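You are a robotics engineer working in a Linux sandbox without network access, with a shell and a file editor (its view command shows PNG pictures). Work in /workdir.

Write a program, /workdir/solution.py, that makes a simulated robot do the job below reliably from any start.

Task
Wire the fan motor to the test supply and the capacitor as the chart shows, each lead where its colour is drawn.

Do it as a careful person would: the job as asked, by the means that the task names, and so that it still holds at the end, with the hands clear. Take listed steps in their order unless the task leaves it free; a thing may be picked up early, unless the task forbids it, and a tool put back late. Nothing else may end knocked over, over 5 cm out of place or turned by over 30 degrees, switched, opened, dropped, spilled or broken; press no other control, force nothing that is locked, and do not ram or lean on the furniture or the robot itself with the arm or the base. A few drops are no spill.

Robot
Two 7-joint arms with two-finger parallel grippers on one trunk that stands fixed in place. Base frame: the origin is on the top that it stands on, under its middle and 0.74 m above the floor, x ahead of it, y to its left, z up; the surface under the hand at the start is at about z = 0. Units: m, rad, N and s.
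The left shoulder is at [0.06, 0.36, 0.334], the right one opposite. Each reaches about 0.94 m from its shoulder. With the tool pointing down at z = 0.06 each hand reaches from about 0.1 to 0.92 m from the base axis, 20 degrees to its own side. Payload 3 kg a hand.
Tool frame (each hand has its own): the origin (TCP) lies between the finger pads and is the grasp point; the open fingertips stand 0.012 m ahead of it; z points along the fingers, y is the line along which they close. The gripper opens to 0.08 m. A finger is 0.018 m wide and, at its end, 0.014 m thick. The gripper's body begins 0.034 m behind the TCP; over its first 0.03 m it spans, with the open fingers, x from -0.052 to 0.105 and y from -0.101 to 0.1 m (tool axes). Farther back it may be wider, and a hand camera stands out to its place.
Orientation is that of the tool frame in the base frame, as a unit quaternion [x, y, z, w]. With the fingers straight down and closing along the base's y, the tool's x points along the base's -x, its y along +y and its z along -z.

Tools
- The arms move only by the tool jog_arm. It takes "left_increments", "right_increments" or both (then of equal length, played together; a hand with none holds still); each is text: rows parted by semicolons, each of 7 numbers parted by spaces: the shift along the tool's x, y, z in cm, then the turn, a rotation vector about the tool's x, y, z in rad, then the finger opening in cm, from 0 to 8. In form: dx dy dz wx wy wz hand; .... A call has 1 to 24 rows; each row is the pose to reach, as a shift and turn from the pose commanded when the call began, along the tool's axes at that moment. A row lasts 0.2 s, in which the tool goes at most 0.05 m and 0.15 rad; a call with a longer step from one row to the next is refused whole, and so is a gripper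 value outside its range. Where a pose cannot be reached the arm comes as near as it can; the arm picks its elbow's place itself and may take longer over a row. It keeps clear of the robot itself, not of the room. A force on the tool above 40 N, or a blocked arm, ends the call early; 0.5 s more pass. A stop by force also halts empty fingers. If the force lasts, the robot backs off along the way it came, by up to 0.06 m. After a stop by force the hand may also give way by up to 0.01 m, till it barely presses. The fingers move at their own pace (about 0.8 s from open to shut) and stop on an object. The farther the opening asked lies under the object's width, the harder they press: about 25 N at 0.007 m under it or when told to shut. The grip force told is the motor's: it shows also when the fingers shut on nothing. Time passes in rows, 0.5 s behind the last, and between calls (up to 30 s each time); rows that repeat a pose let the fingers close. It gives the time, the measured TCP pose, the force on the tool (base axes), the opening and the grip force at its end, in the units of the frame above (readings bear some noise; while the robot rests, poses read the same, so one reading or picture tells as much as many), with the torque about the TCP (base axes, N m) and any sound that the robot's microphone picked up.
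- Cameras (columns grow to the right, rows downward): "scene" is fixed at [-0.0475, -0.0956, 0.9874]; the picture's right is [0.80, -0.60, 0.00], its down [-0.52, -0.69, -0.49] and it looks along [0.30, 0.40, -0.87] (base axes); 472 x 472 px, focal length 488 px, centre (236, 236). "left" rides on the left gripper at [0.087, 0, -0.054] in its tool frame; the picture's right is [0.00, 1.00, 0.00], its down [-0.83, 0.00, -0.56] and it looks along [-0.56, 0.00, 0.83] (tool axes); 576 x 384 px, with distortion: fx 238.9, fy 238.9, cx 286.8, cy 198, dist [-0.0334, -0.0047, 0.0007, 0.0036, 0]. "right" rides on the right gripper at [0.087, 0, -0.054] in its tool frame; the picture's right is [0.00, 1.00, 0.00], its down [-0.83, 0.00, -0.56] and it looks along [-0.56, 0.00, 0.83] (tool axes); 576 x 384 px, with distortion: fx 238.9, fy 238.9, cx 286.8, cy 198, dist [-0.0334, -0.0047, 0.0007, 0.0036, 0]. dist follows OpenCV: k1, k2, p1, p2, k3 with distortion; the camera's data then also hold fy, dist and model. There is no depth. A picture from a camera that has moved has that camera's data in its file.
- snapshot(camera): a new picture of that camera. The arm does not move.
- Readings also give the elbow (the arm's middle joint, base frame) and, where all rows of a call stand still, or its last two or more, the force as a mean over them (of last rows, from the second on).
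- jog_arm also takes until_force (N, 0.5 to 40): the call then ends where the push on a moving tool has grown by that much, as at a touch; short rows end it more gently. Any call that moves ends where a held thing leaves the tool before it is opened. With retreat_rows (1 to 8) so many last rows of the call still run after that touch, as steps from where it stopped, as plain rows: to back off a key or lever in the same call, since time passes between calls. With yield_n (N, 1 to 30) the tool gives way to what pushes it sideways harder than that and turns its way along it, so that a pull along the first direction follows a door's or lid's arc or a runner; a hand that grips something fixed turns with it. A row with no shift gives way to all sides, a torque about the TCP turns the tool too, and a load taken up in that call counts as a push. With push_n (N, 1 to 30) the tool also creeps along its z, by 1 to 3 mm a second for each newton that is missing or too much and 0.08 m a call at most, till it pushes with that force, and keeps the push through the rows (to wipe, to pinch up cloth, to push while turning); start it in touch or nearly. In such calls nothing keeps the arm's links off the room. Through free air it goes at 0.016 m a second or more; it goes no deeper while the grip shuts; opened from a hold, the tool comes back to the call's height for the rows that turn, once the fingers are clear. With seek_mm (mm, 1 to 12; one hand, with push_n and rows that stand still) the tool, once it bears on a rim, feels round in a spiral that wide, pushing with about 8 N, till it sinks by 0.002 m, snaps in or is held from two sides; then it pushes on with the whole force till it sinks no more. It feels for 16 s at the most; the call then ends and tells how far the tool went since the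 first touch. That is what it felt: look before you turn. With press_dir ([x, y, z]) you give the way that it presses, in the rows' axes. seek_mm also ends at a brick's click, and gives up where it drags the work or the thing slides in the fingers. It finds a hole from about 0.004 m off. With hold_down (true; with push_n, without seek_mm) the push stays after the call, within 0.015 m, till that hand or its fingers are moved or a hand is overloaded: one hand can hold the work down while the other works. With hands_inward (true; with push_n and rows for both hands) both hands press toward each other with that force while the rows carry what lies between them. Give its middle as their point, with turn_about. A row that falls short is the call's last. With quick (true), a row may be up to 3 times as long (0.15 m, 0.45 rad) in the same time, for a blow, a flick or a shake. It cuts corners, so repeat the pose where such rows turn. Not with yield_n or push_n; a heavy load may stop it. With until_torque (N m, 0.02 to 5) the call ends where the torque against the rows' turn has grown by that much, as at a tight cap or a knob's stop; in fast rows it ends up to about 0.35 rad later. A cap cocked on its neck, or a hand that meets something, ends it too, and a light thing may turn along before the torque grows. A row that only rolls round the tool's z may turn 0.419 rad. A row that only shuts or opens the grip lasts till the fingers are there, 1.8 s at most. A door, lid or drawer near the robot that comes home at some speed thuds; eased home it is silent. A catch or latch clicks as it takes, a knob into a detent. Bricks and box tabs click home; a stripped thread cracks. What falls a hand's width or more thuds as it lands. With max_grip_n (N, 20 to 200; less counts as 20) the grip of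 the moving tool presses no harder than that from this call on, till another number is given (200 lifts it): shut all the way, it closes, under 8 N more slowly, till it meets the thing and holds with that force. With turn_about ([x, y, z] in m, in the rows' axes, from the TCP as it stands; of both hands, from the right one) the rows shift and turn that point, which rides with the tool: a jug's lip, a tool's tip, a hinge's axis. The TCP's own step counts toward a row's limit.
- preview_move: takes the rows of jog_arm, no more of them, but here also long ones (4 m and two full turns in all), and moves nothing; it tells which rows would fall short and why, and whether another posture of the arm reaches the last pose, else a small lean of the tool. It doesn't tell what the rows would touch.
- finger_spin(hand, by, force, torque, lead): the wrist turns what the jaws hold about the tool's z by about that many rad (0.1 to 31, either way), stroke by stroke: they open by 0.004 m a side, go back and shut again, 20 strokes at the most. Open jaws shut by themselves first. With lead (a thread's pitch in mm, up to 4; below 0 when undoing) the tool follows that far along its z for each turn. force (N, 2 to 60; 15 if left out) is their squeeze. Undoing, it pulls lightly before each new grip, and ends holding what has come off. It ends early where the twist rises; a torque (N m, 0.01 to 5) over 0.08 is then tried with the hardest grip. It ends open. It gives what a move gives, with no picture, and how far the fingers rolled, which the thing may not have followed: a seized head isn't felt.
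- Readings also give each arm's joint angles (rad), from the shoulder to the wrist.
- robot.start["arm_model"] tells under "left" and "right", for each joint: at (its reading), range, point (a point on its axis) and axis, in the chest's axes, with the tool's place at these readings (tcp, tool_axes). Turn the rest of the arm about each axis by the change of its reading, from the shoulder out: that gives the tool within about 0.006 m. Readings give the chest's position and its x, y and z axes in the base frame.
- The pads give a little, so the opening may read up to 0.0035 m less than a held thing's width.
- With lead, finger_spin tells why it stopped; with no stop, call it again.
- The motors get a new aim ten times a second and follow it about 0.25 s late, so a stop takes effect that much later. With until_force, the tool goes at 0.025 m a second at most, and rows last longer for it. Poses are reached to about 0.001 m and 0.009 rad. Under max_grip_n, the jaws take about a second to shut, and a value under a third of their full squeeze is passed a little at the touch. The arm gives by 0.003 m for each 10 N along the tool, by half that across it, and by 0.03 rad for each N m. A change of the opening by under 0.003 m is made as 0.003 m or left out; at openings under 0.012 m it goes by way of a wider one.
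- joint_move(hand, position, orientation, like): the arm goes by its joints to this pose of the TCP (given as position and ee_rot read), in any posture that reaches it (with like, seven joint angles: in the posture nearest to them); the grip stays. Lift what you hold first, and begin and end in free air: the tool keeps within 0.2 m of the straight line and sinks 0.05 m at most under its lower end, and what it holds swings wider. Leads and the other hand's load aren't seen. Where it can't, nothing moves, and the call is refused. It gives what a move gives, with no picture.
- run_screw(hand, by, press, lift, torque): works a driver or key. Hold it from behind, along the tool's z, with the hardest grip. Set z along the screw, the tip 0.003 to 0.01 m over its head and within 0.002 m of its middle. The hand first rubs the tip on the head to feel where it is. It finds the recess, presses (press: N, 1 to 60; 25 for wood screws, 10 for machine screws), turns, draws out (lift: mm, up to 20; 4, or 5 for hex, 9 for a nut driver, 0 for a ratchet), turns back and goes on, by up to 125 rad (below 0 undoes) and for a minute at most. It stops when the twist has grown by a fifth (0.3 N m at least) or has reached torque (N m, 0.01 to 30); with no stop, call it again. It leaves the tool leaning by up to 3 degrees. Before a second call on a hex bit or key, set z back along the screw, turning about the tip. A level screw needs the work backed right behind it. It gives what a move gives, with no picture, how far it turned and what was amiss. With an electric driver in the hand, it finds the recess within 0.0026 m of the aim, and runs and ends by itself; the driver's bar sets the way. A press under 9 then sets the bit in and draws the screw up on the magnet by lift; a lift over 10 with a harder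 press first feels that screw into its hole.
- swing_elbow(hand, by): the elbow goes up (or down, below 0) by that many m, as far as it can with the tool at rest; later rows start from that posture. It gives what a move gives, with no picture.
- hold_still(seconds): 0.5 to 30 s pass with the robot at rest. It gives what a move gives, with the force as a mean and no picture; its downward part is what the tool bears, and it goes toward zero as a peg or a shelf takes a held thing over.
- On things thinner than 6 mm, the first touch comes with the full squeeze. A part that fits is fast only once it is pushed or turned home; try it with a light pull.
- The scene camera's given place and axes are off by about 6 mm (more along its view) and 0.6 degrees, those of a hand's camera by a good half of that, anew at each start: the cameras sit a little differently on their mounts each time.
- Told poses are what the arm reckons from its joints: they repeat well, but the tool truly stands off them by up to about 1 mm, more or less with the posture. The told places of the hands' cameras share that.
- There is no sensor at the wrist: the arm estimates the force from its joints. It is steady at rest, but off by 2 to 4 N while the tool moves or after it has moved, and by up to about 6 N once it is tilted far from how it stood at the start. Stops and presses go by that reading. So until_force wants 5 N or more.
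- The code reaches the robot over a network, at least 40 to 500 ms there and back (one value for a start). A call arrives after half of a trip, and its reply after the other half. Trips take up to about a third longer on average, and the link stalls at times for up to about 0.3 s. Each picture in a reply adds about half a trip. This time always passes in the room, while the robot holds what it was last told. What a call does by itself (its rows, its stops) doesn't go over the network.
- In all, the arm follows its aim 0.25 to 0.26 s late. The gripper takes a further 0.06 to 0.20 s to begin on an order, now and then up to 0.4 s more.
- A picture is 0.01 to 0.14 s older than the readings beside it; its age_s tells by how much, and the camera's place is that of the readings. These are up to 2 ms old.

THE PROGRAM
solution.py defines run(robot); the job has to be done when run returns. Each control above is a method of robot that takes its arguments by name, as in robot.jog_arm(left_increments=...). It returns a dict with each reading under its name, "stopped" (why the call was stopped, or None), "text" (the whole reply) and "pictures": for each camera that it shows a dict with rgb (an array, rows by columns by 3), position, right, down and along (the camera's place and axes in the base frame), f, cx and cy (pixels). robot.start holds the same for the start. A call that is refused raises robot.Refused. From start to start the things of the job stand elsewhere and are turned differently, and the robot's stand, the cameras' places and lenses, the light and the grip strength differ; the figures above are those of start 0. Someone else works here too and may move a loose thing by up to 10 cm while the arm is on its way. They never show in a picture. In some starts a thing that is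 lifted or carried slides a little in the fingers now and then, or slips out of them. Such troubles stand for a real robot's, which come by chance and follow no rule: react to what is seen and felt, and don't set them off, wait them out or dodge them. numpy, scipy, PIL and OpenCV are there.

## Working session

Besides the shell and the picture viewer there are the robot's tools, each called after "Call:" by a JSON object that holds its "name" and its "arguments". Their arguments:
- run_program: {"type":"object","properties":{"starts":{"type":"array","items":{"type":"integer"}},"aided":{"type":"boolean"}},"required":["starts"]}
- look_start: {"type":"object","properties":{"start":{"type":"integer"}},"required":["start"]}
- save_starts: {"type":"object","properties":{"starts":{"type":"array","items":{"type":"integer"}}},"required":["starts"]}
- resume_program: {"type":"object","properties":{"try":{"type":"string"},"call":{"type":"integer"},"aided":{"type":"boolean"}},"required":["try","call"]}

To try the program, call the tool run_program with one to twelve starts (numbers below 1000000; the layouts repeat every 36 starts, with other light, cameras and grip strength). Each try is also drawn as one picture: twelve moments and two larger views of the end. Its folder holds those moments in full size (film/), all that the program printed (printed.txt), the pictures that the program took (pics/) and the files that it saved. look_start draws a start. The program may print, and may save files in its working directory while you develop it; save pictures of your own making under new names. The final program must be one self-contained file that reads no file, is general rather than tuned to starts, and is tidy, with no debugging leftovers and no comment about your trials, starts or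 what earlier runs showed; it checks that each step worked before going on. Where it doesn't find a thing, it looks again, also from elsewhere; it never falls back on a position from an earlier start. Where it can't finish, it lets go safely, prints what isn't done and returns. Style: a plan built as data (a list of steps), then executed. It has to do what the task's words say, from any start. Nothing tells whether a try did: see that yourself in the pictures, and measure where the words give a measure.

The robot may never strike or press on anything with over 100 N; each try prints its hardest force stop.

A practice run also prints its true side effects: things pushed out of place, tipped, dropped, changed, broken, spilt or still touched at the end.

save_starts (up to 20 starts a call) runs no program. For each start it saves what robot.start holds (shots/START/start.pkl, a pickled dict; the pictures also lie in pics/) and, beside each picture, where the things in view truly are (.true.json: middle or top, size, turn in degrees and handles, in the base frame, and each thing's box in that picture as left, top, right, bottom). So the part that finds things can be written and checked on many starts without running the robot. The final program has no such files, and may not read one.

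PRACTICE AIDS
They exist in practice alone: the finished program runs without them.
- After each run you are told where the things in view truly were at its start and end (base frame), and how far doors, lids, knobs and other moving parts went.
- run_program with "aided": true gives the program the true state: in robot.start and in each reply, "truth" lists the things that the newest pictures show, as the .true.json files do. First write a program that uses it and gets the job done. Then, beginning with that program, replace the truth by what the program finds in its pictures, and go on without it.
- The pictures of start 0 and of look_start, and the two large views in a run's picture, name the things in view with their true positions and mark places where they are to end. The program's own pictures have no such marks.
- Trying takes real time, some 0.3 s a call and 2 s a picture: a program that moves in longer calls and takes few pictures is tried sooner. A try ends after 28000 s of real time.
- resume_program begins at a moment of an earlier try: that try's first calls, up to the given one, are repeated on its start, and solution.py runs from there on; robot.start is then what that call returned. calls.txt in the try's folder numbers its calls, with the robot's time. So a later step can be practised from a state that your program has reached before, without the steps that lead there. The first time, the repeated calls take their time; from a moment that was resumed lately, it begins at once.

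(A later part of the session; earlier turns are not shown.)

```bash
cd /workdir && ls && wc -l src/*.py && ls runs | tail -5
```

```text
bak
my
pics
runs
shots
solution.py
src
start0
  246 src/bench.py
  239 src/core.py
  146 src/leads.py
  324 src/motion.py
  116 src/panels.py
  276 src/plan.py
  282 src/task.py
  106 src/vision.py
 1735 total
044_start30
044_start31
044_start33
045_start7
045_start9
```

```bash
cd /workdir && cat src/core.py src/motion.py
```

```text
from collections import namedtuple
from contextlib import contextmanager, suppress
from itertools import islice, product

import cv2
import numpy as np
from scipy import ndimage
from scipy.linalg import block_diag
from scipy.optimize import least_squares
from scipy.sparse.csgraph import dijkstra
from scipy.spatial.transform import Rotation

PI = np.pi
EX, EY, EZ = np.eye(3)
DOWN = np.diag([-1.0, 1.0, -1.0])
HANDS = ("left", "right")


class Trouble(Exception):
    """A step did not work out."""


class Stuck(Exception):
    """It is not safe to go on."""


# ---------------------------------------------------------------- geometry

def turn(axis, angle):
    """Rotation matrices about base axis 0, 1 or 2."""
    angle = np.asarray(angle, float)
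    i, j = (axis + 1) % 3, (axis + 2) % 3
    out = np.zeros(angle.shape + (3, 3))
    out[..., axis, axis] = 1
    out[..., i, i] = out[..., j, j] = np.cos(angle)
    out[..., j, i] = np.sin(angle)
    out[..., i, j] = -np.sin(angle)
    return out


def unit(v):
    return v / np.linalg.norm(v, axis=-1, keepdims=True)


def norm(v):
    return np.linalg.norm(v, axis=-1)


def heading(angle):
    return np.array([np.cos(angle), np.sin(angle), 0.0])


def wrap(angle):
    return (angle + PI) % (2 * PI) - PI


def tool_axes(yaw, pitch=0.0, roll=0.0):
    """The tool's axes with the camera looking along yaw; pitch leans the fingers that way."""
    return turn(2, yaw) @ turn(0, roll) @ turn(1, -pitch) @ DOWN


def angle_between(a, b):
    return np.arccos(np.clip((np.einsum("...ij,...ij", a, b) - 1) / 2, -1, 1))


def grid(*spans):
    return np.stack(np.meshgrid(*spans, indexing="ij"), -1).reshape(-1, len(spans))


def between(first, second, share):
    """The pose that lies a share of the way from one (position, axes) to another."""
    spin = Rotation.from_matrix(first[1].T @ second[1]).as_rotvec()
    return first[0] + (second[0] - first[0]) * share, first[1] @ Rotation.from_rotvec(spin * share).as_matrix()


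def shifted(pose, shift):
    return pose[0] + shift, pose[1]


def withdrawn(pose, distance):
    return shifted(pose, -distance * pose[1][:, 2])


class Box:
    """An obstacle given by two corners in its own frame; with round_about, the cylinder about that axis within them."""

    def __init__(self, low, high, origin=(0, 0, 0), axes=np.eye(3), round_about=None):
        low, high = np.array(low, float), np.array(high, float)
        self.axes, self.round_about = axes, round_about
        self.middle = np.asarray(origin) + axes @ (low + high) / 2
        self.half = (high - low) / 2

    def distance(self, points):
        local = np.abs((points - self.middle) @ self.axes)
        d = local - self.half
        if self.round_about is not None:
            k = self.round_about
            d = np.stack([d[..., k], np.hypot(local[..., k - 1], local[..., k - 2]) - self.half[k - 1]], -1)
        out = np.maximum(d, 0)
        return np.sqrt(np.einsum("...i,...i", out, out)) + np.minimum(d.max(-1), 0)

    def hides(self, eye, points):
        rays = (points - eye) @ self.axes + 1e-9
        hits = (np.array([-self.half, self.half])[:, None] - (eye - self.middle) @ self.axes) / rays
        return np.maximum(hits.min(0).max(1), 0) < np.minimum(hits.max(0).min(1), 1)


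# ---------------------------------------------------------------- the arms

# Link lengths (a, d, alpha) of the right arm; the left one is its mirror image.
LINKS = [(0, 0, 0), (0, 0, -PI / 2), (0, 0.316, PI / 2), (0.0825, 0, PI / 2),
         (-0.0825, 0.384, -PI / 2), (0, 0, PI / 2), (0.088, 0, PI / 2)]
SIGNS = np.array([1, 1, 1, -1, 1, -1, 1.0])
OFFSETS = np.array([0, 0, 0, 0, 0, PI, PI / 4])
WRIST_TO_TCP = 0.207
FLANGE = turn(2, 3 * PI / 4)

# Balls (link, x, y, z, radius) that fill the arm; link 0 is the foot, link 8 the tool, its fingers last.
BALLS = np.array(
    [(0, 0, 0, z, 0.083) for z in (-0.304, -0.269, -0.234, -0.209)]
    + [(0, -0.09, 0.035, -0.3, 0.065), (0, -0.09, -0.035, -0.3, 0.065), (0, -0.06, 0, -0.264, 0.065),
       (1, 0, 0, -0.17, 0.06), (1, 0, 0, -0.12, 0.06), (1, 0, -0.04, -0.06, 0.055),
       (1, 0, -0.03, 0, 0.06), (1, 0, -0.075, 0, 0.056),
       (2, 0, 0, 0.03, 0.06), (2, 0, 0, 0.075, 0.056), (2, 0, -0.06, 0.04, 0.055),
       (2, 0, -0.12, 0, 0.06), (2, 0, -0.17, 0, 0.06),
       (3, 0, 0, -0.1, 0.06), (3, 0, 0, -0.06, 0.055), (3, 0.04, 0.03, -0.03, 0.05),
       (3, 0.08, 0.06, 0, 0.055), (3, 0.08, 0.02, 0, 0.055),
       (4, 0, 0, 0.02, 0.055), (4, 0, 0, 0.06, 0.055), (4, -0.04, 0.04, 0.03, 0.05),
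       (4, -0.08, 0.06, 0, 0.055), (4, -0.08, 0.095, 0, 0.06),
       (5, 0, 0, -0.22, 0.06), (5, 0, 0.05, -0.18, 0.045), (5, 0, 0.08, -0.14, 0.033),
       (5, 0, 0.085, -0.11, 0.033), (5, 0, 0.09, -0.08, 0.033), (5, 0, 0.095, -0.05, 0.033),
       (5, 0, 0.03, 0, 0.05), (5, 0, 0.082, 0, 0.05),
       (6, 0, 0, 0, 0.048), (6, 0.04, 0, 0, 0.045), (6, 0.088, 0.048, 0, 0.045),
       (6, 0.088, 0.02, 0, 0.047), (6, 0.088, -0.015, 0, 0.047),
       (7, 0, 0, 0.07, 0.047), (7, 0.035, 0.035, 0.08, 0.028), (7, 0.05, 0.05, 0.083, 0.022)]
    + [(8, 0, y, -0.056, 0.021) for y in (-0.078, -0.05, 0.05, 0.078)]
    + [(8, x, y, -0.04, 0.005) for x in (-0.014, 0.014) for y in (-0.05, -0.025, 0, 0.025, 0.05)]
    + [(8, x, y, -0.04, 0.005) for x in (-0.006, 0.006) for y in (-0.092, 0.092)]
    + [(8, x, y, -0.06, 0.009) for x in (-0.011, 0.011) for y in (-0.091, 0.091)]
    + [(8, 0, y, -0.082, 0.026) for y in (-0.075, -0.04, 0.04, 0.075)]
    + [(8, 0, 0, -0.078, 0.031), (8, 0.055, 0, -0.076, 0.01), (8, 0.092, 0, -0.062, 0.013)]
    + [(8, x, y, z, 0.004) for x, z in ((0.095, -0.053), (0.083, -0.061)) for y in (-0.009, 0.009)]
    + [(8, x, y, z, 0.003) for x, z in ((-0.033, -0.047), (-0.049, -0.047), (-0.049, -0.072)) for y in (-0.015, 0.015)]
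    + [(8, 0, s * y, z, r) for y, z, r in ((0.007, 0.003, 0.009), (0.012, -0.012, 0.01), (0.014, -0.026, 0.011))
       for s in (-1, 1)])
BALL_LINK = BALLS[:, 0].astype(int)
RADII = BALLS[:, 4]
FINGER = np.arange(len(BALLS)) >= len(BALLS) - 6
TOOL = BALL_LINK == 8
INNER, OUTER = (BALL_LINK > 0) & (BALL_LINK < 5 + (BALLS[:, 3] < -0.06)), BALL_LINK >= 5
# For the balls of one arm that can meet, the distance at which they touch.
TOUCH = np.array([[ra + rb if a <= 2 or b - a >= 3 else -1 for b, rb in zip(BALL_LINK[OUTER], RADII[OUTER])]
                  for a, ra in zip(BALL_LINK[INNER], RADII[INNER])])


def ball_places(opening):
    local = BALLS[:, 1:4].copy()
    local[FINGER, 1] += np.sign(local[FINGER, 1]) * opening / 2
    return local


def gaps(a, b):
    """Distances between two sets of points, for many postures at once."""
    square = (a * a).sum(-1)[..., None] + (b * b).sum(-1)[..., None, :] - 2 * a @ np.swapaxes(b, -1, -2)
    return np.sqrt(np.maximum(square, 0))


class Arm:
    """Kinematics of one arm."""

    def __init__(self, hand, start):
        model = start["arm_model"][hand]
        self.mirror = np.array([1, -1 if hand == "left" else 1, 1.0])
        self.shoulder = np.array(start["chest position"]) + model["point"][1]
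        self.range = np.array(model["range"])

    def frames(self, q):
        q = np.atleast_2d(q) * SIGNS + OFFSETS
        axes, points = [np.broadcast_to(np.eye(3), (len(q), 3, 3))], [np.zeros((len(q), 3))]
        for i, (a, d, alpha) in enumerate(LINKS):
            r = axes[-1] @ turn(0, alpha)
            points.append(points[-1] + r[:, :, 0] * a + r[:, :, 2] * d)
            axes.append(r @ turn(2, q[:, i]))
        points.append(points[-1] + axes[-1][:, :, 2] * WRIST_TO_TCP)
        axes.append(axes[-1] @ FLANGE * self.mirror)
        return self.shoulder + np.stack(points, 1) * self.mirror, np.stack(axes, 1) * self.mirror[:, None]

    def pose(self, q):
        points, axes = self.frames(q)
        return (points[0, -1], axes[0, -1]) if np.ndim(q) == 1 else (points[:, -1], axes[:, -1])

    def balls(self, q, opening):
        points, axes = self.frames(q)
        return points[:, BALL_LINK] + (axes[:, BALL_LINK] @ ball_places(opening)[:, :, None])[..., 0]

    def slack(self, q):
        """How far the joints are from their stops."""
        return np.minimum(q - self.range[:, 0], self.range[:, 1] - q).min(-1)

    def postures(self, position, axes, count=90):
        """The joint angles that reach a pose, sampled along the last joint."""
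        axes = self.mirror[:, None] * axes * self.mirror
        t7 = np.linspace(self.range[6, 0] + 0.05, self.range[6, 1] - 0.05, count) + OFFSETS[6]
        r6 = axes @ FLANGE.T @ turn(2, -t7) @ turn(0, -PI / 2)
        home = axes[:, 2] * WRIST_TO_TCP + LINKS[6][0] * r6[:, :, 0] - (position - self.shoulder) * self.mirror
        upper, lower, crank = LINKS[2][1], LINKS[4][1], LINKS[3][0]
        l1, l2 = np.hypot(upper, crank), np.hypot(lower, crank)
        u = np.einsum("nji,nj->ni", r6, home)
        with np.errstate(invalid="ignore"):
            t4 = (np.arccos((l1 ** 2 + l2 ** 2 - norm(home) ** 2) / (2 * l1 * l2))
                  + np.arctan2(upper, crank) + np.arctan2(lower, crank) - 2 * PI)
            side = np.sign(crank - crank * np.cos(t4) - upper * np.sin(t4))
            rise = np.arcsin((crank * np.sin(t4) - upper * np.cos(t4) - lower) / np.hypot(u[:, 0], u[:, 1]))
        found = []
        for t6 in (rise, PI - rise):
            t6 = (t6 - np.arctan2(u[:, 1], u[:, 0]) + 1.2) % (2 * PI) - 1.2
            r56 = turn(0, PI / 2) @ turn(2, t6)
            v = np.einsum("nij,nj->ni", r56, u)
            t5 = np.arctan2(-v[:, 1] * side, v[:, 0] * side)
            r3 = r6 @ np.swapaxes(turn(0, PI / 2) @ turn(2, t4) @ turn(0, -PI / 2) @ turn(2, t5) @ r56, 1, 2)
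            for s in (1, -1):
                found.append(np.stack([np.arctan2(s * r3[:, 1, 2], s * r3[:, 0, 2]),
                                       s * np.arccos(np.clip(r3[:, 2, 2], -1, 1)),
                                       np.arctan2(s * r3[:, 2, 1], -s * r3[:, 2, 0]), t4, t5, t6, t7], 1))
        q = (np.vstack(found) - OFFSETS) * SIGNS
        return q[self.slack(q) > 0]

    def follow(self, q, position, axes):
        """Moves postures by the shortest way to a pose near by; tells which of them get there."""
        for step in range(5):
            points, frames = self.frames(q)
            miss = np.c_[position - points[:, -1],
                         0.2 * Rotation.from_matrix(axes @ np.swapaxes(frames[:, -1], 1, 2)).as_rotvec()]
            hinges = frames[:, 1:8, :, 2] * SIGNS[:, None] * self.mirror[1]
            jacobian = np.concatenate([np.cross(hinges, points[:, -1:] - points[:, 1:8]), 0.2 * hinges], -1)
            if step < 4:
                square = np.swapaxes(jacobian, 1, 2) @ jacobian + 1e-5 * np.eye(6)
                q = q + np.clip((jacobian @ np.linalg.solve(square, miss[..., None]))[..., 0], -0.2, 0.2)
        return q, norm(miss) < 0.001


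# ---------------------------------------------------------------- moving

POLE = Box((-0.022, -0.022, 0), (0.022, 0.022, 1.0), round_about=2)
POLE_BASE = [Box((-0.057, -0.057, 0), (0.057, 0.057, 0.085), round_about=2), Box((-0.13, -0.034, 0.075), (0.086, 0.034, 0.115))]
KEEP_OFF = 0.021  # the gap that the controller keeps between parts of the robot
PARKED = {"left": np.array([0, -0.3, -1.0, 1.9, 0, 1.5, 0]), "right": np.array([0.0, -0.45, 0, 1.9, 0, 1.5, 0])}
CABLE_LAYER = 0.075  # empty hands travel above the cables
BARRED, TOUCHING = 100.0, 3.5
PART = 8


def other(hand):
    return HANDS[hand == "left"]


class Body:
    """The robot: its readings, its room to move, and its motions. One arm works while the other is parked."""

    def __init__(self, robot):
        self.robot = robot
        self.state = robot.start
        self.arms = {hand: Arm(hand, robot.start) for hand in HANDS}
        self.opening = {hand: self.width(hand) for hand in HANDS}
        self.resting = {hand: self.arms[hand].balls(self.joints(hand), 0.08)[0] for hand in HANDS}
        self.furniture, self.clutter = [], []
        self.random = np.random.default_rng(1)
        self.knocks, self.wary, self.snapped = 0, False, False

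    def heed(self, reply):
        """Takes in the robot's reply to a move. After a knock the arm feels its way, and after a few it stops for good."""
        self.state = reply
        self.snapped |= "snap" in reply["text"]
        if "passed its limit" in (reply["stopped"] or ""):
            print("DBG KNOCK", reply["stopped"][:90], reply["left_position"], reply["right_position"])
            self.knocks, self.wary = self.knocks + 1, True
            if self.knocks > 4:
                raise Stuck("the arm keeps running into something")

    def joints(self, hand):
        return np.array(self.state[hand + "_joint angles"])

    def pose(self, hand):
        return np.array(self.state[hand + "_position"]), Rotation.from_quat(self.state[hand + "_ee_rot"]).as_matrix()

    def width(self, hand):
        return self.state[hand + "_gripper_width"]

    def room(self, points, floor=0.0):
        """How far points are from the bench and what stands on it."""
        return np.min([points[..., 2] - floor] + [box.distance(points) for box in POLE_BASE + self.furniture + self.clutter], 0)

    def tool_clearance(self, poses, opening):
        """For each pose of a hand: the gap to the robot's feet and pole beyond what must be kept, and to the room."""
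        points = np.array([position + ball_places(opening)[TOOL] @ axes.T for position, axes in poses])
        feet = np.vstack([balls[BALL_LINK == 0] for balls in self.resting.values()])
        own = np.minimum((gaps(points, feet) - np.tile(RADII[BALL_LINK == 0], 2)).min(2), POLE.distance(points))
        return (own - RADII[TOOL]).min(1) - KEEP_OFF, (self.room(points, -0.02 * FINGER[TOOL]) - RADII[TOOL]).min(1)

    def clearance(self, hand, q, opening):
        """The same two gaps for postures of an arm, ball by ball."""
        balls = self.arms[hand].balls(q, opening)
        bulky, foot, moving, far = RADII > 0.011, BALL_LINK == 0, BALL_LINK > 1, BALL_LINK > 3
        still, sizes = np.vstack([self.resting[other(hand)][bulky], balls[0, foot]]), np.r_[RADII[bulky], RADII[foot]]
        own, room = np.ones((2,) + balls.shape[:2])
        own[:, moving] = POLE.distance(balls[:, moving]) - RADII[moving]
        own[:, far] = np.minimum(own[:, far], (gaps(balls[:, far], still) - sizes).min(2) - RADII[far])
        own[:, OUTER] = np.minimum(own[:, OUTER], (gaps(balls[:, INNER], balls[:, OUTER]) - TOUCH).min(1))
        room[:, moving] = self.room(balls[:, moving]) - RADII[moving]
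        return own - KEEP_OFF, room

    def strain(self, hand, q):
        """A cost for how near the arm's links come to stops and obstacles."""
        own, room = (gap[:, ~TOOL].min(1) for gap in self.clearance(hand, q, 0.02))
        slack = self.arms[hand].slack(q)
        cost = 4 * np.exp(-own.clip(0) / 0.015) + 2 * np.exp(-room.clip(0) / 0.015) + 3 * np.exp(-slack.clip(0) / 0.1)
        return cost + BARRED * ((own < 0) | (room < 0.005) | (slack < 0.04))

    def postures(self, hand, pose, count=14):
        """Some easy and unlike postures for a pose."""
        q = self.arms[hand].postures(*pose, 64)
        if not len(q):
            return q
        cost, chosen = self.strain(hand, q), []
        for i in np.argsort(cost):
            if cost[i] < BARRED and len(chosen) < count and all(norm(q[i] - q[j]) > 0.45 for j in chosen):
                chosen.append(i)
        return q[chosen]

    def track(self, hand, q, poses):
        """The paths of postures as the tool passes through the poses, and which of them are lost on the way."""
        paths, lost = [], np.zeros(len(q), bool)
        for pose in poses:
            last = q
            q, there = self.arms[hand].follow(q, *pose)
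            lost |= ~there | (np.abs(q - last).max(1) > 0.6)
            paths.append(q)
        return np.stack(paths, 1), lost

    def crowding(self, hand, paths, free, leeway):
        """How hard paths press on their bounds, from 0 to TOUCHING and beyond; the tool counts at its free poses only."""
        arm, q = self.arms[hand], paths.reshape(-1, 7)
        counted = np.resize(free, len(q))[:, None]
        spaces = [np.where(counted | ~TOOL, gap, 1) for gap in self.clearance(hand, q, 0.013)]
        spaces += [np.where(counted, leeway(*arm.pose(q)), 1), 0.1 * (q - arm.range[:, 0]), 0.1 * (arm.range[:, 1] - q)]
        return np.logaddexp(0, TOUCHING - np.hstack(spaces) / 0.004).reshape(paths.shape[:-1] + (-1,))

    def thread(self, hand, poses):
        """A rough path of postures through poses; it passes over those that are out of reach."""
        layers = {i: self.arms[hand].postures(*pose, 72) for i, pose in enumerate(poses) if i % 2 or i in (0, len(poses) - 1)}
        paths, totals, passed = None, None, []
        for i, q in layers.items():
            if not len(q):
                continue
            costs = 2 * np.minimum(self.strain(hand, q), 15)
            if passed:
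                sums = totals + 40 * gaps(q, paths[:, -1]) ** 2 / (i - passed[-1])
                paths, totals = np.concatenate([paths[sums.argmin(1)], q[:, None]], 1), sums.min(1) + costs
            else:
                paths, totals = q[:, None], costs
            passed.append(i)
        return np.array([np.interp(np.arange(len(poses)), passed, joint) for joint in paths[totals.argmin()].T]).T

    def ease(self, hand, poses, free, leeway):
        """A path of postures that keeps off its bounds, and strictly to the poses that are not free; and its cost."""
        arm, path = self.arms[hand], self.thread(hand, poses)
        places, frames = (np.array(part) for part in zip(*poses))
        weights = np.repeat(np.where(free[:, None], [30, 3], [1500, 300]), 3, 1)
        nodes = np.eye(len(path))
        steps = np.diff(nodes, axis=0)
        smooth = np.kron(40 * steps.T @ steps, np.eye(7))
        legs = np.flatnonzero(free[1:] | free[:-1])
        blend = np.vstack([nodes] + [nodes[some] + share * steps[some] for some, share in ((legs, 0.5), (legs[-1:], 0.8))])
        spread, between_nodes = np.kron(blend, np.eye(7)), len(blend) - len(path)
        best = (np.inf, path, BARRED)
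        for count in range(24):
            path[~free] = arm.follow(path[~free], places[~free], frames[~free])[0]
            paths = blend @ path + 1e-5 * np.eye(8, 7, -1)[:, None]
            position, axes = arm.pose(paths[:, :len(path)].reshape(-1, 7))
            spin = Rotation.from_matrix(axes @ np.tile(frames, (8, 1, 1)).swapaxes(1, 2)).as_rotvec()
            astray = np.c_[position - np.tile(places, (8, 1)), spin].reshape(8, -1, 6) * weights
            misses = np.concatenate([np.pad(astray, ((0, 0), (0, between_nodes), (0, 0))),
                                     self.crowding(hand, paths, np.r_[free, [True] * between_nodes], leeway)], -1)
            total = (misses[0] ** 2).sum() + path.ravel() @ smooth @ path.ravel()
            if total < best[0]:
                gain, worst = best[0] - total, np.abs(misses[0]).max()
                best = (total, path, worst + total / 50 + BARRED * (worst > TOUCHING - 0.5 or np.abs(steps @ path).max() > 0.5))
                if gain < 0.01 * total:
                    break
            slopes = np.moveaxis(misses[1:] - misses[0], 0, 1) / 1e-5
            curve = spread.T @ block_diag(*slopes @ slopes.swapaxes(1, 2)) @ spread + smooth + (1 + count) * np.eye(path.size)
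            step = np.linalg.solve(curve, spread.T @ (slopes @ misses[0, ..., None]).ravel() + smooth @ path.ravel())
            path = path - step.reshape(-1, 7) * min(1, 0.3 / np.abs(step).max())
        return best[1:]

    def find_path(self, hand, begin, goal, tries):
        """Joint-space waypoints for an empty hand between two postures, or None."""
        arm, ends = self.arms[hand], np.array([begin, goal])
        wanted = np.array([[0.016], [0.02], [CABLE_LAYER], [0.012]])

        def margins(q):
            heights = (arm.balls(q, self.width(hand))[..., 2] - RADII)[:, OUTER]
            return np.array([gap.min(1) for gap in (*self.clearance(hand, q, self.width(hand)), heights)] + [0.1 * arm.slack(q)])

        def free(q):
            away = np.abs(q[:, None] - ends).max(2) * 0.04 - 0.003
            return (margins(q) > np.minimum((at_ends[:, None] + away).min(2), wanted)).all(0)

        def passable(a, b):
            q = np.linspace(a, b, int(np.abs(b - a).max() / 0.04) + 2)
            points = arm.pose(q)[0]
            line = np.linspace(points[0], points[-1], len(q))
            return norm(points - line).max() < 0.12 and points[:, 2].min() > line[:, 2].min() - 0.04 and free(q).all()

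        def grow(tree, target):
            """Extends a tree toward a posture, as far as the way is free."""
            nodes, parents = tree
            i = int(np.argmin(norm(np.array(nodes) - target)))
            step = (target - nodes[i]) * min(1, 0.4 / (norm(target - nodes[i]) + 1e-9))
            q = nodes[i] + np.linspace(0, 1, 8)[1:, None] * step
            count = np.cumprod(free(q)).sum()
            if count > 1:
                nodes.append(q[count - 1])
                parents.append(i)
            return count

        def branch(nodes, parents):
            chain = [len(nodes) - 1]
            while chain[-1]:
                chain.append(parents[chain[-1]])
            return [nodes[i] for i in chain]

        at_ends = margins(ends)
        if passable(begin, goal):
            return [goal]
        trees = [([begin], [0]), ([goal], [0])]
        for tree, end in zip(trees, ends):
            for q in self.track(hand, end[None], [shifted(arm.pose(end), 0.03 * i * EZ) for i in (1, 2, 3)])[0][0]:
                grow(tree, q)
        for n in range(tries):
            first, second = trees[::1 if n % 2 else -1]
            if n % 4 < 2:
                target = begin + (goal - begin) * self.random.random() + self.random.normal(size=7) * (0.25 + n / tries)
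            else:
                target = first[0][int(len(first[0]) * self.random.random() ** 0.5)] + self.random.normal(size=7) * 0.25
            if grow(first, np.clip(target, arm.range[:, 0] + 0.06, arm.range[:, 1] - 0.06)) > 1:
                while grow(second, first[0][-1]) == 7:
                    if norm(second[0][-1] - first[0][-1]) < 1e-6:
                        return self.shorten(branch(*trees[0])[::-1] + branch(*trees[1])[1:], passable)[1:]
        return None

    def shorten(self, path, passable):
        for _ in range(100):
            if len(path) < 3:
                break
            i = self.random.integers(1, len(path) - 1)
            if passable(path[i - 1], path[i + 1]):
                del path[i]
                continue
            moved = path[i] + ((path[i - 1] + path[i + 1]) / 2 - path[i]) * self.random.random(7)
            if passable(path[i - 1], moved) and passable(moved, path[i + 1]):
                path[i] = moved
        return path

    def swing(self, hand, q):
        """Goes by the joints to a posture; tells whether the robot took the order."""
        position, axes = self.arms[hand].pose(q)
        try:
            self.heed(self.robot.joint_move(hand=hand, position=position.tolist(), like=q.tolist(),
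                                            orientation=Rotation.from_matrix(axes).as_quat().tolist()))
        except self.robot.Refused as why:
            print("DBG refused", hand, q.round(2).tolist(), self.joints(hand).round(2).tolist(), np.min(self.clearance(hand, q, 0.013), 2).round(3).ravel().tolist(), why)
            return False
        if np.abs(self.joints(hand) - q).max() > 0.35: print("DBG swing off", hand, (self.joints(hand) - q).round(2))
        if self.state["stopped"]:
            raise Trouble(f"the {hand} arm was stopped: {self.state['stopped']}")
        return True

    def travel(self, hand, goal):
        """Goes round the obstacles to a posture. A leg that the robot refuses is gone in short steps."""
        for _ in range(3):
            begin = self.joints(hand)
            path = self.find_path(hand, begin, goal, 200)
            if path is None:
                legs = [self.find_path(hand, *ends, 700) for ends in ((begin, PARKED[hand]), (PARKED[hand], goal))]
                if None in legs:
                    break
                path = legs[0] + legs[1]
            for q in path:
                begin = self.joints(hand)
                if self.wary or not self.swing(hand, q):
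                    self.sweep(hand, np.linspace(begin, q, int(norm(q - begin) / 0.15) + 2)[1:], 20)
                if np.abs(self.joints(hand) - q).max() > 0.4:
                    break
            else:
                self.wary = False
                return
        print("DBG noway", hand, self.joints(hand).round(3).tolist(), goal.round(3).tolist(), self.width(hand))
        raise Trouble(f"the {hand} arm found no way")

    def sweep(self, hand, path, force):
        """Takes the tool gently along a path of postures; the arm is set right before it drifts far from them."""
        while len(path):
            poses = [self.arms[hand].pose(q) for q in path[:PART]]
            drift = np.abs(self.track(hand, self.joints(hand)[None], poses)[0][0] - path[:PART]).max(1)
            count = max(1, np.cumprod(drift < 0.22).sum())
            there = self.glide(hand, *poses[:count], until_force=force)
            reached, path = path[count - 1], path[count:]
            print("DBG sweep", there, count, drift[count - 1].round(2), (self.joints(hand) - reached).round(2), self.pose(hand)[0].round(3), self.state["stopped"])
            if self.state["stopped"] and "robot's body" not in self.state["stopped"]:
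                raise Trouble(f"the {hand} hand was held up on its way")
            if not there or np.abs(self.joints(hand) - reached).max() > 0.13:
                self.swing(hand, reached)

    def park(self, hand):
        if norm(self.pose(hand)[0] - self.arms[hand].pose(PARKED[hand])[0]) > 0.02:
            self.travel(hand, PARKED[hand])
        self.resting[hand] = self.arms[hand].balls(self.joints(hand), 0.08)[0]

    @contextmanager
    def alone(self, hand):
        """For planning: takes the other arm as parked."""
        idle = other(hand)
        kept, self.resting[idle] = self.resting[idle], self.arms[idle].balls(PARKED[idle], 0.08)[0]
        yield
        self.resting[idle] = kept

    def go(self, hand, goal):
        """Takes an empty hand to a posture, with the other one out of the way."""
        self.park(other(hand))
        self.travel(hand, goal)

    def effort(self, hand, q):
        return norm((q - self.joints(hand)) * [1, 1, 1, 1, 0.7, 0.7, 0.5])

    def rows(self, hand, poses):
        here, axes = self.pose(hand)
        rows = [np.r_[(p - here) @ axes * 100, Rotation.from_matrix(axes.T @ r).as_rotvec(), self.opening[hand] * 100]
                for p, r in poses]
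        return {hand + "_increments": "; ".join(" ".join(f"{value:.4f}" for value in row) for row in rows)}

    def jog(self, hand, poses, **options):
        """Plays poses, given in the base frame, as the rows of one call."""
        try:
            self.heed(self.robot.jog_arm(**self.rows(hand, poses), **options))
        except self.robot.Refused as why:
            raise Trouble(f"a move of the {hand} hand was refused: {why}") from why
        return self.state

    def glide(self, hand, *poses, step=0.02, until_force=15):
        """Moves the tool in straight lines through poses, until it is held up; tells whether it got there."""
        rows = []
        for first, second in zip((self.pose(hand),) + poses, poses):
            count = int(max(norm(second[0] - first[0]), angle_between(second[1], first[1]) / 6) / step) + 1
            rows += [between(first, second, (i + 1) / count) for i in range(count)]
        for i in range(0, len(rows), 24):
            if self.jog(hand, rows[i:i + 24], until_force=until_force)["stopped"]:
                break
        return norm(self.pose(hand)[0] - poses[-1][0]) < 0.0025 and angle_between(self.pose(hand)[1], poses[-1][1]) < 0.04

    def grip(self, hand, opening):
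        self.opening[hand] = opening
        self.jog(hand, [self.pose(hand)])
```

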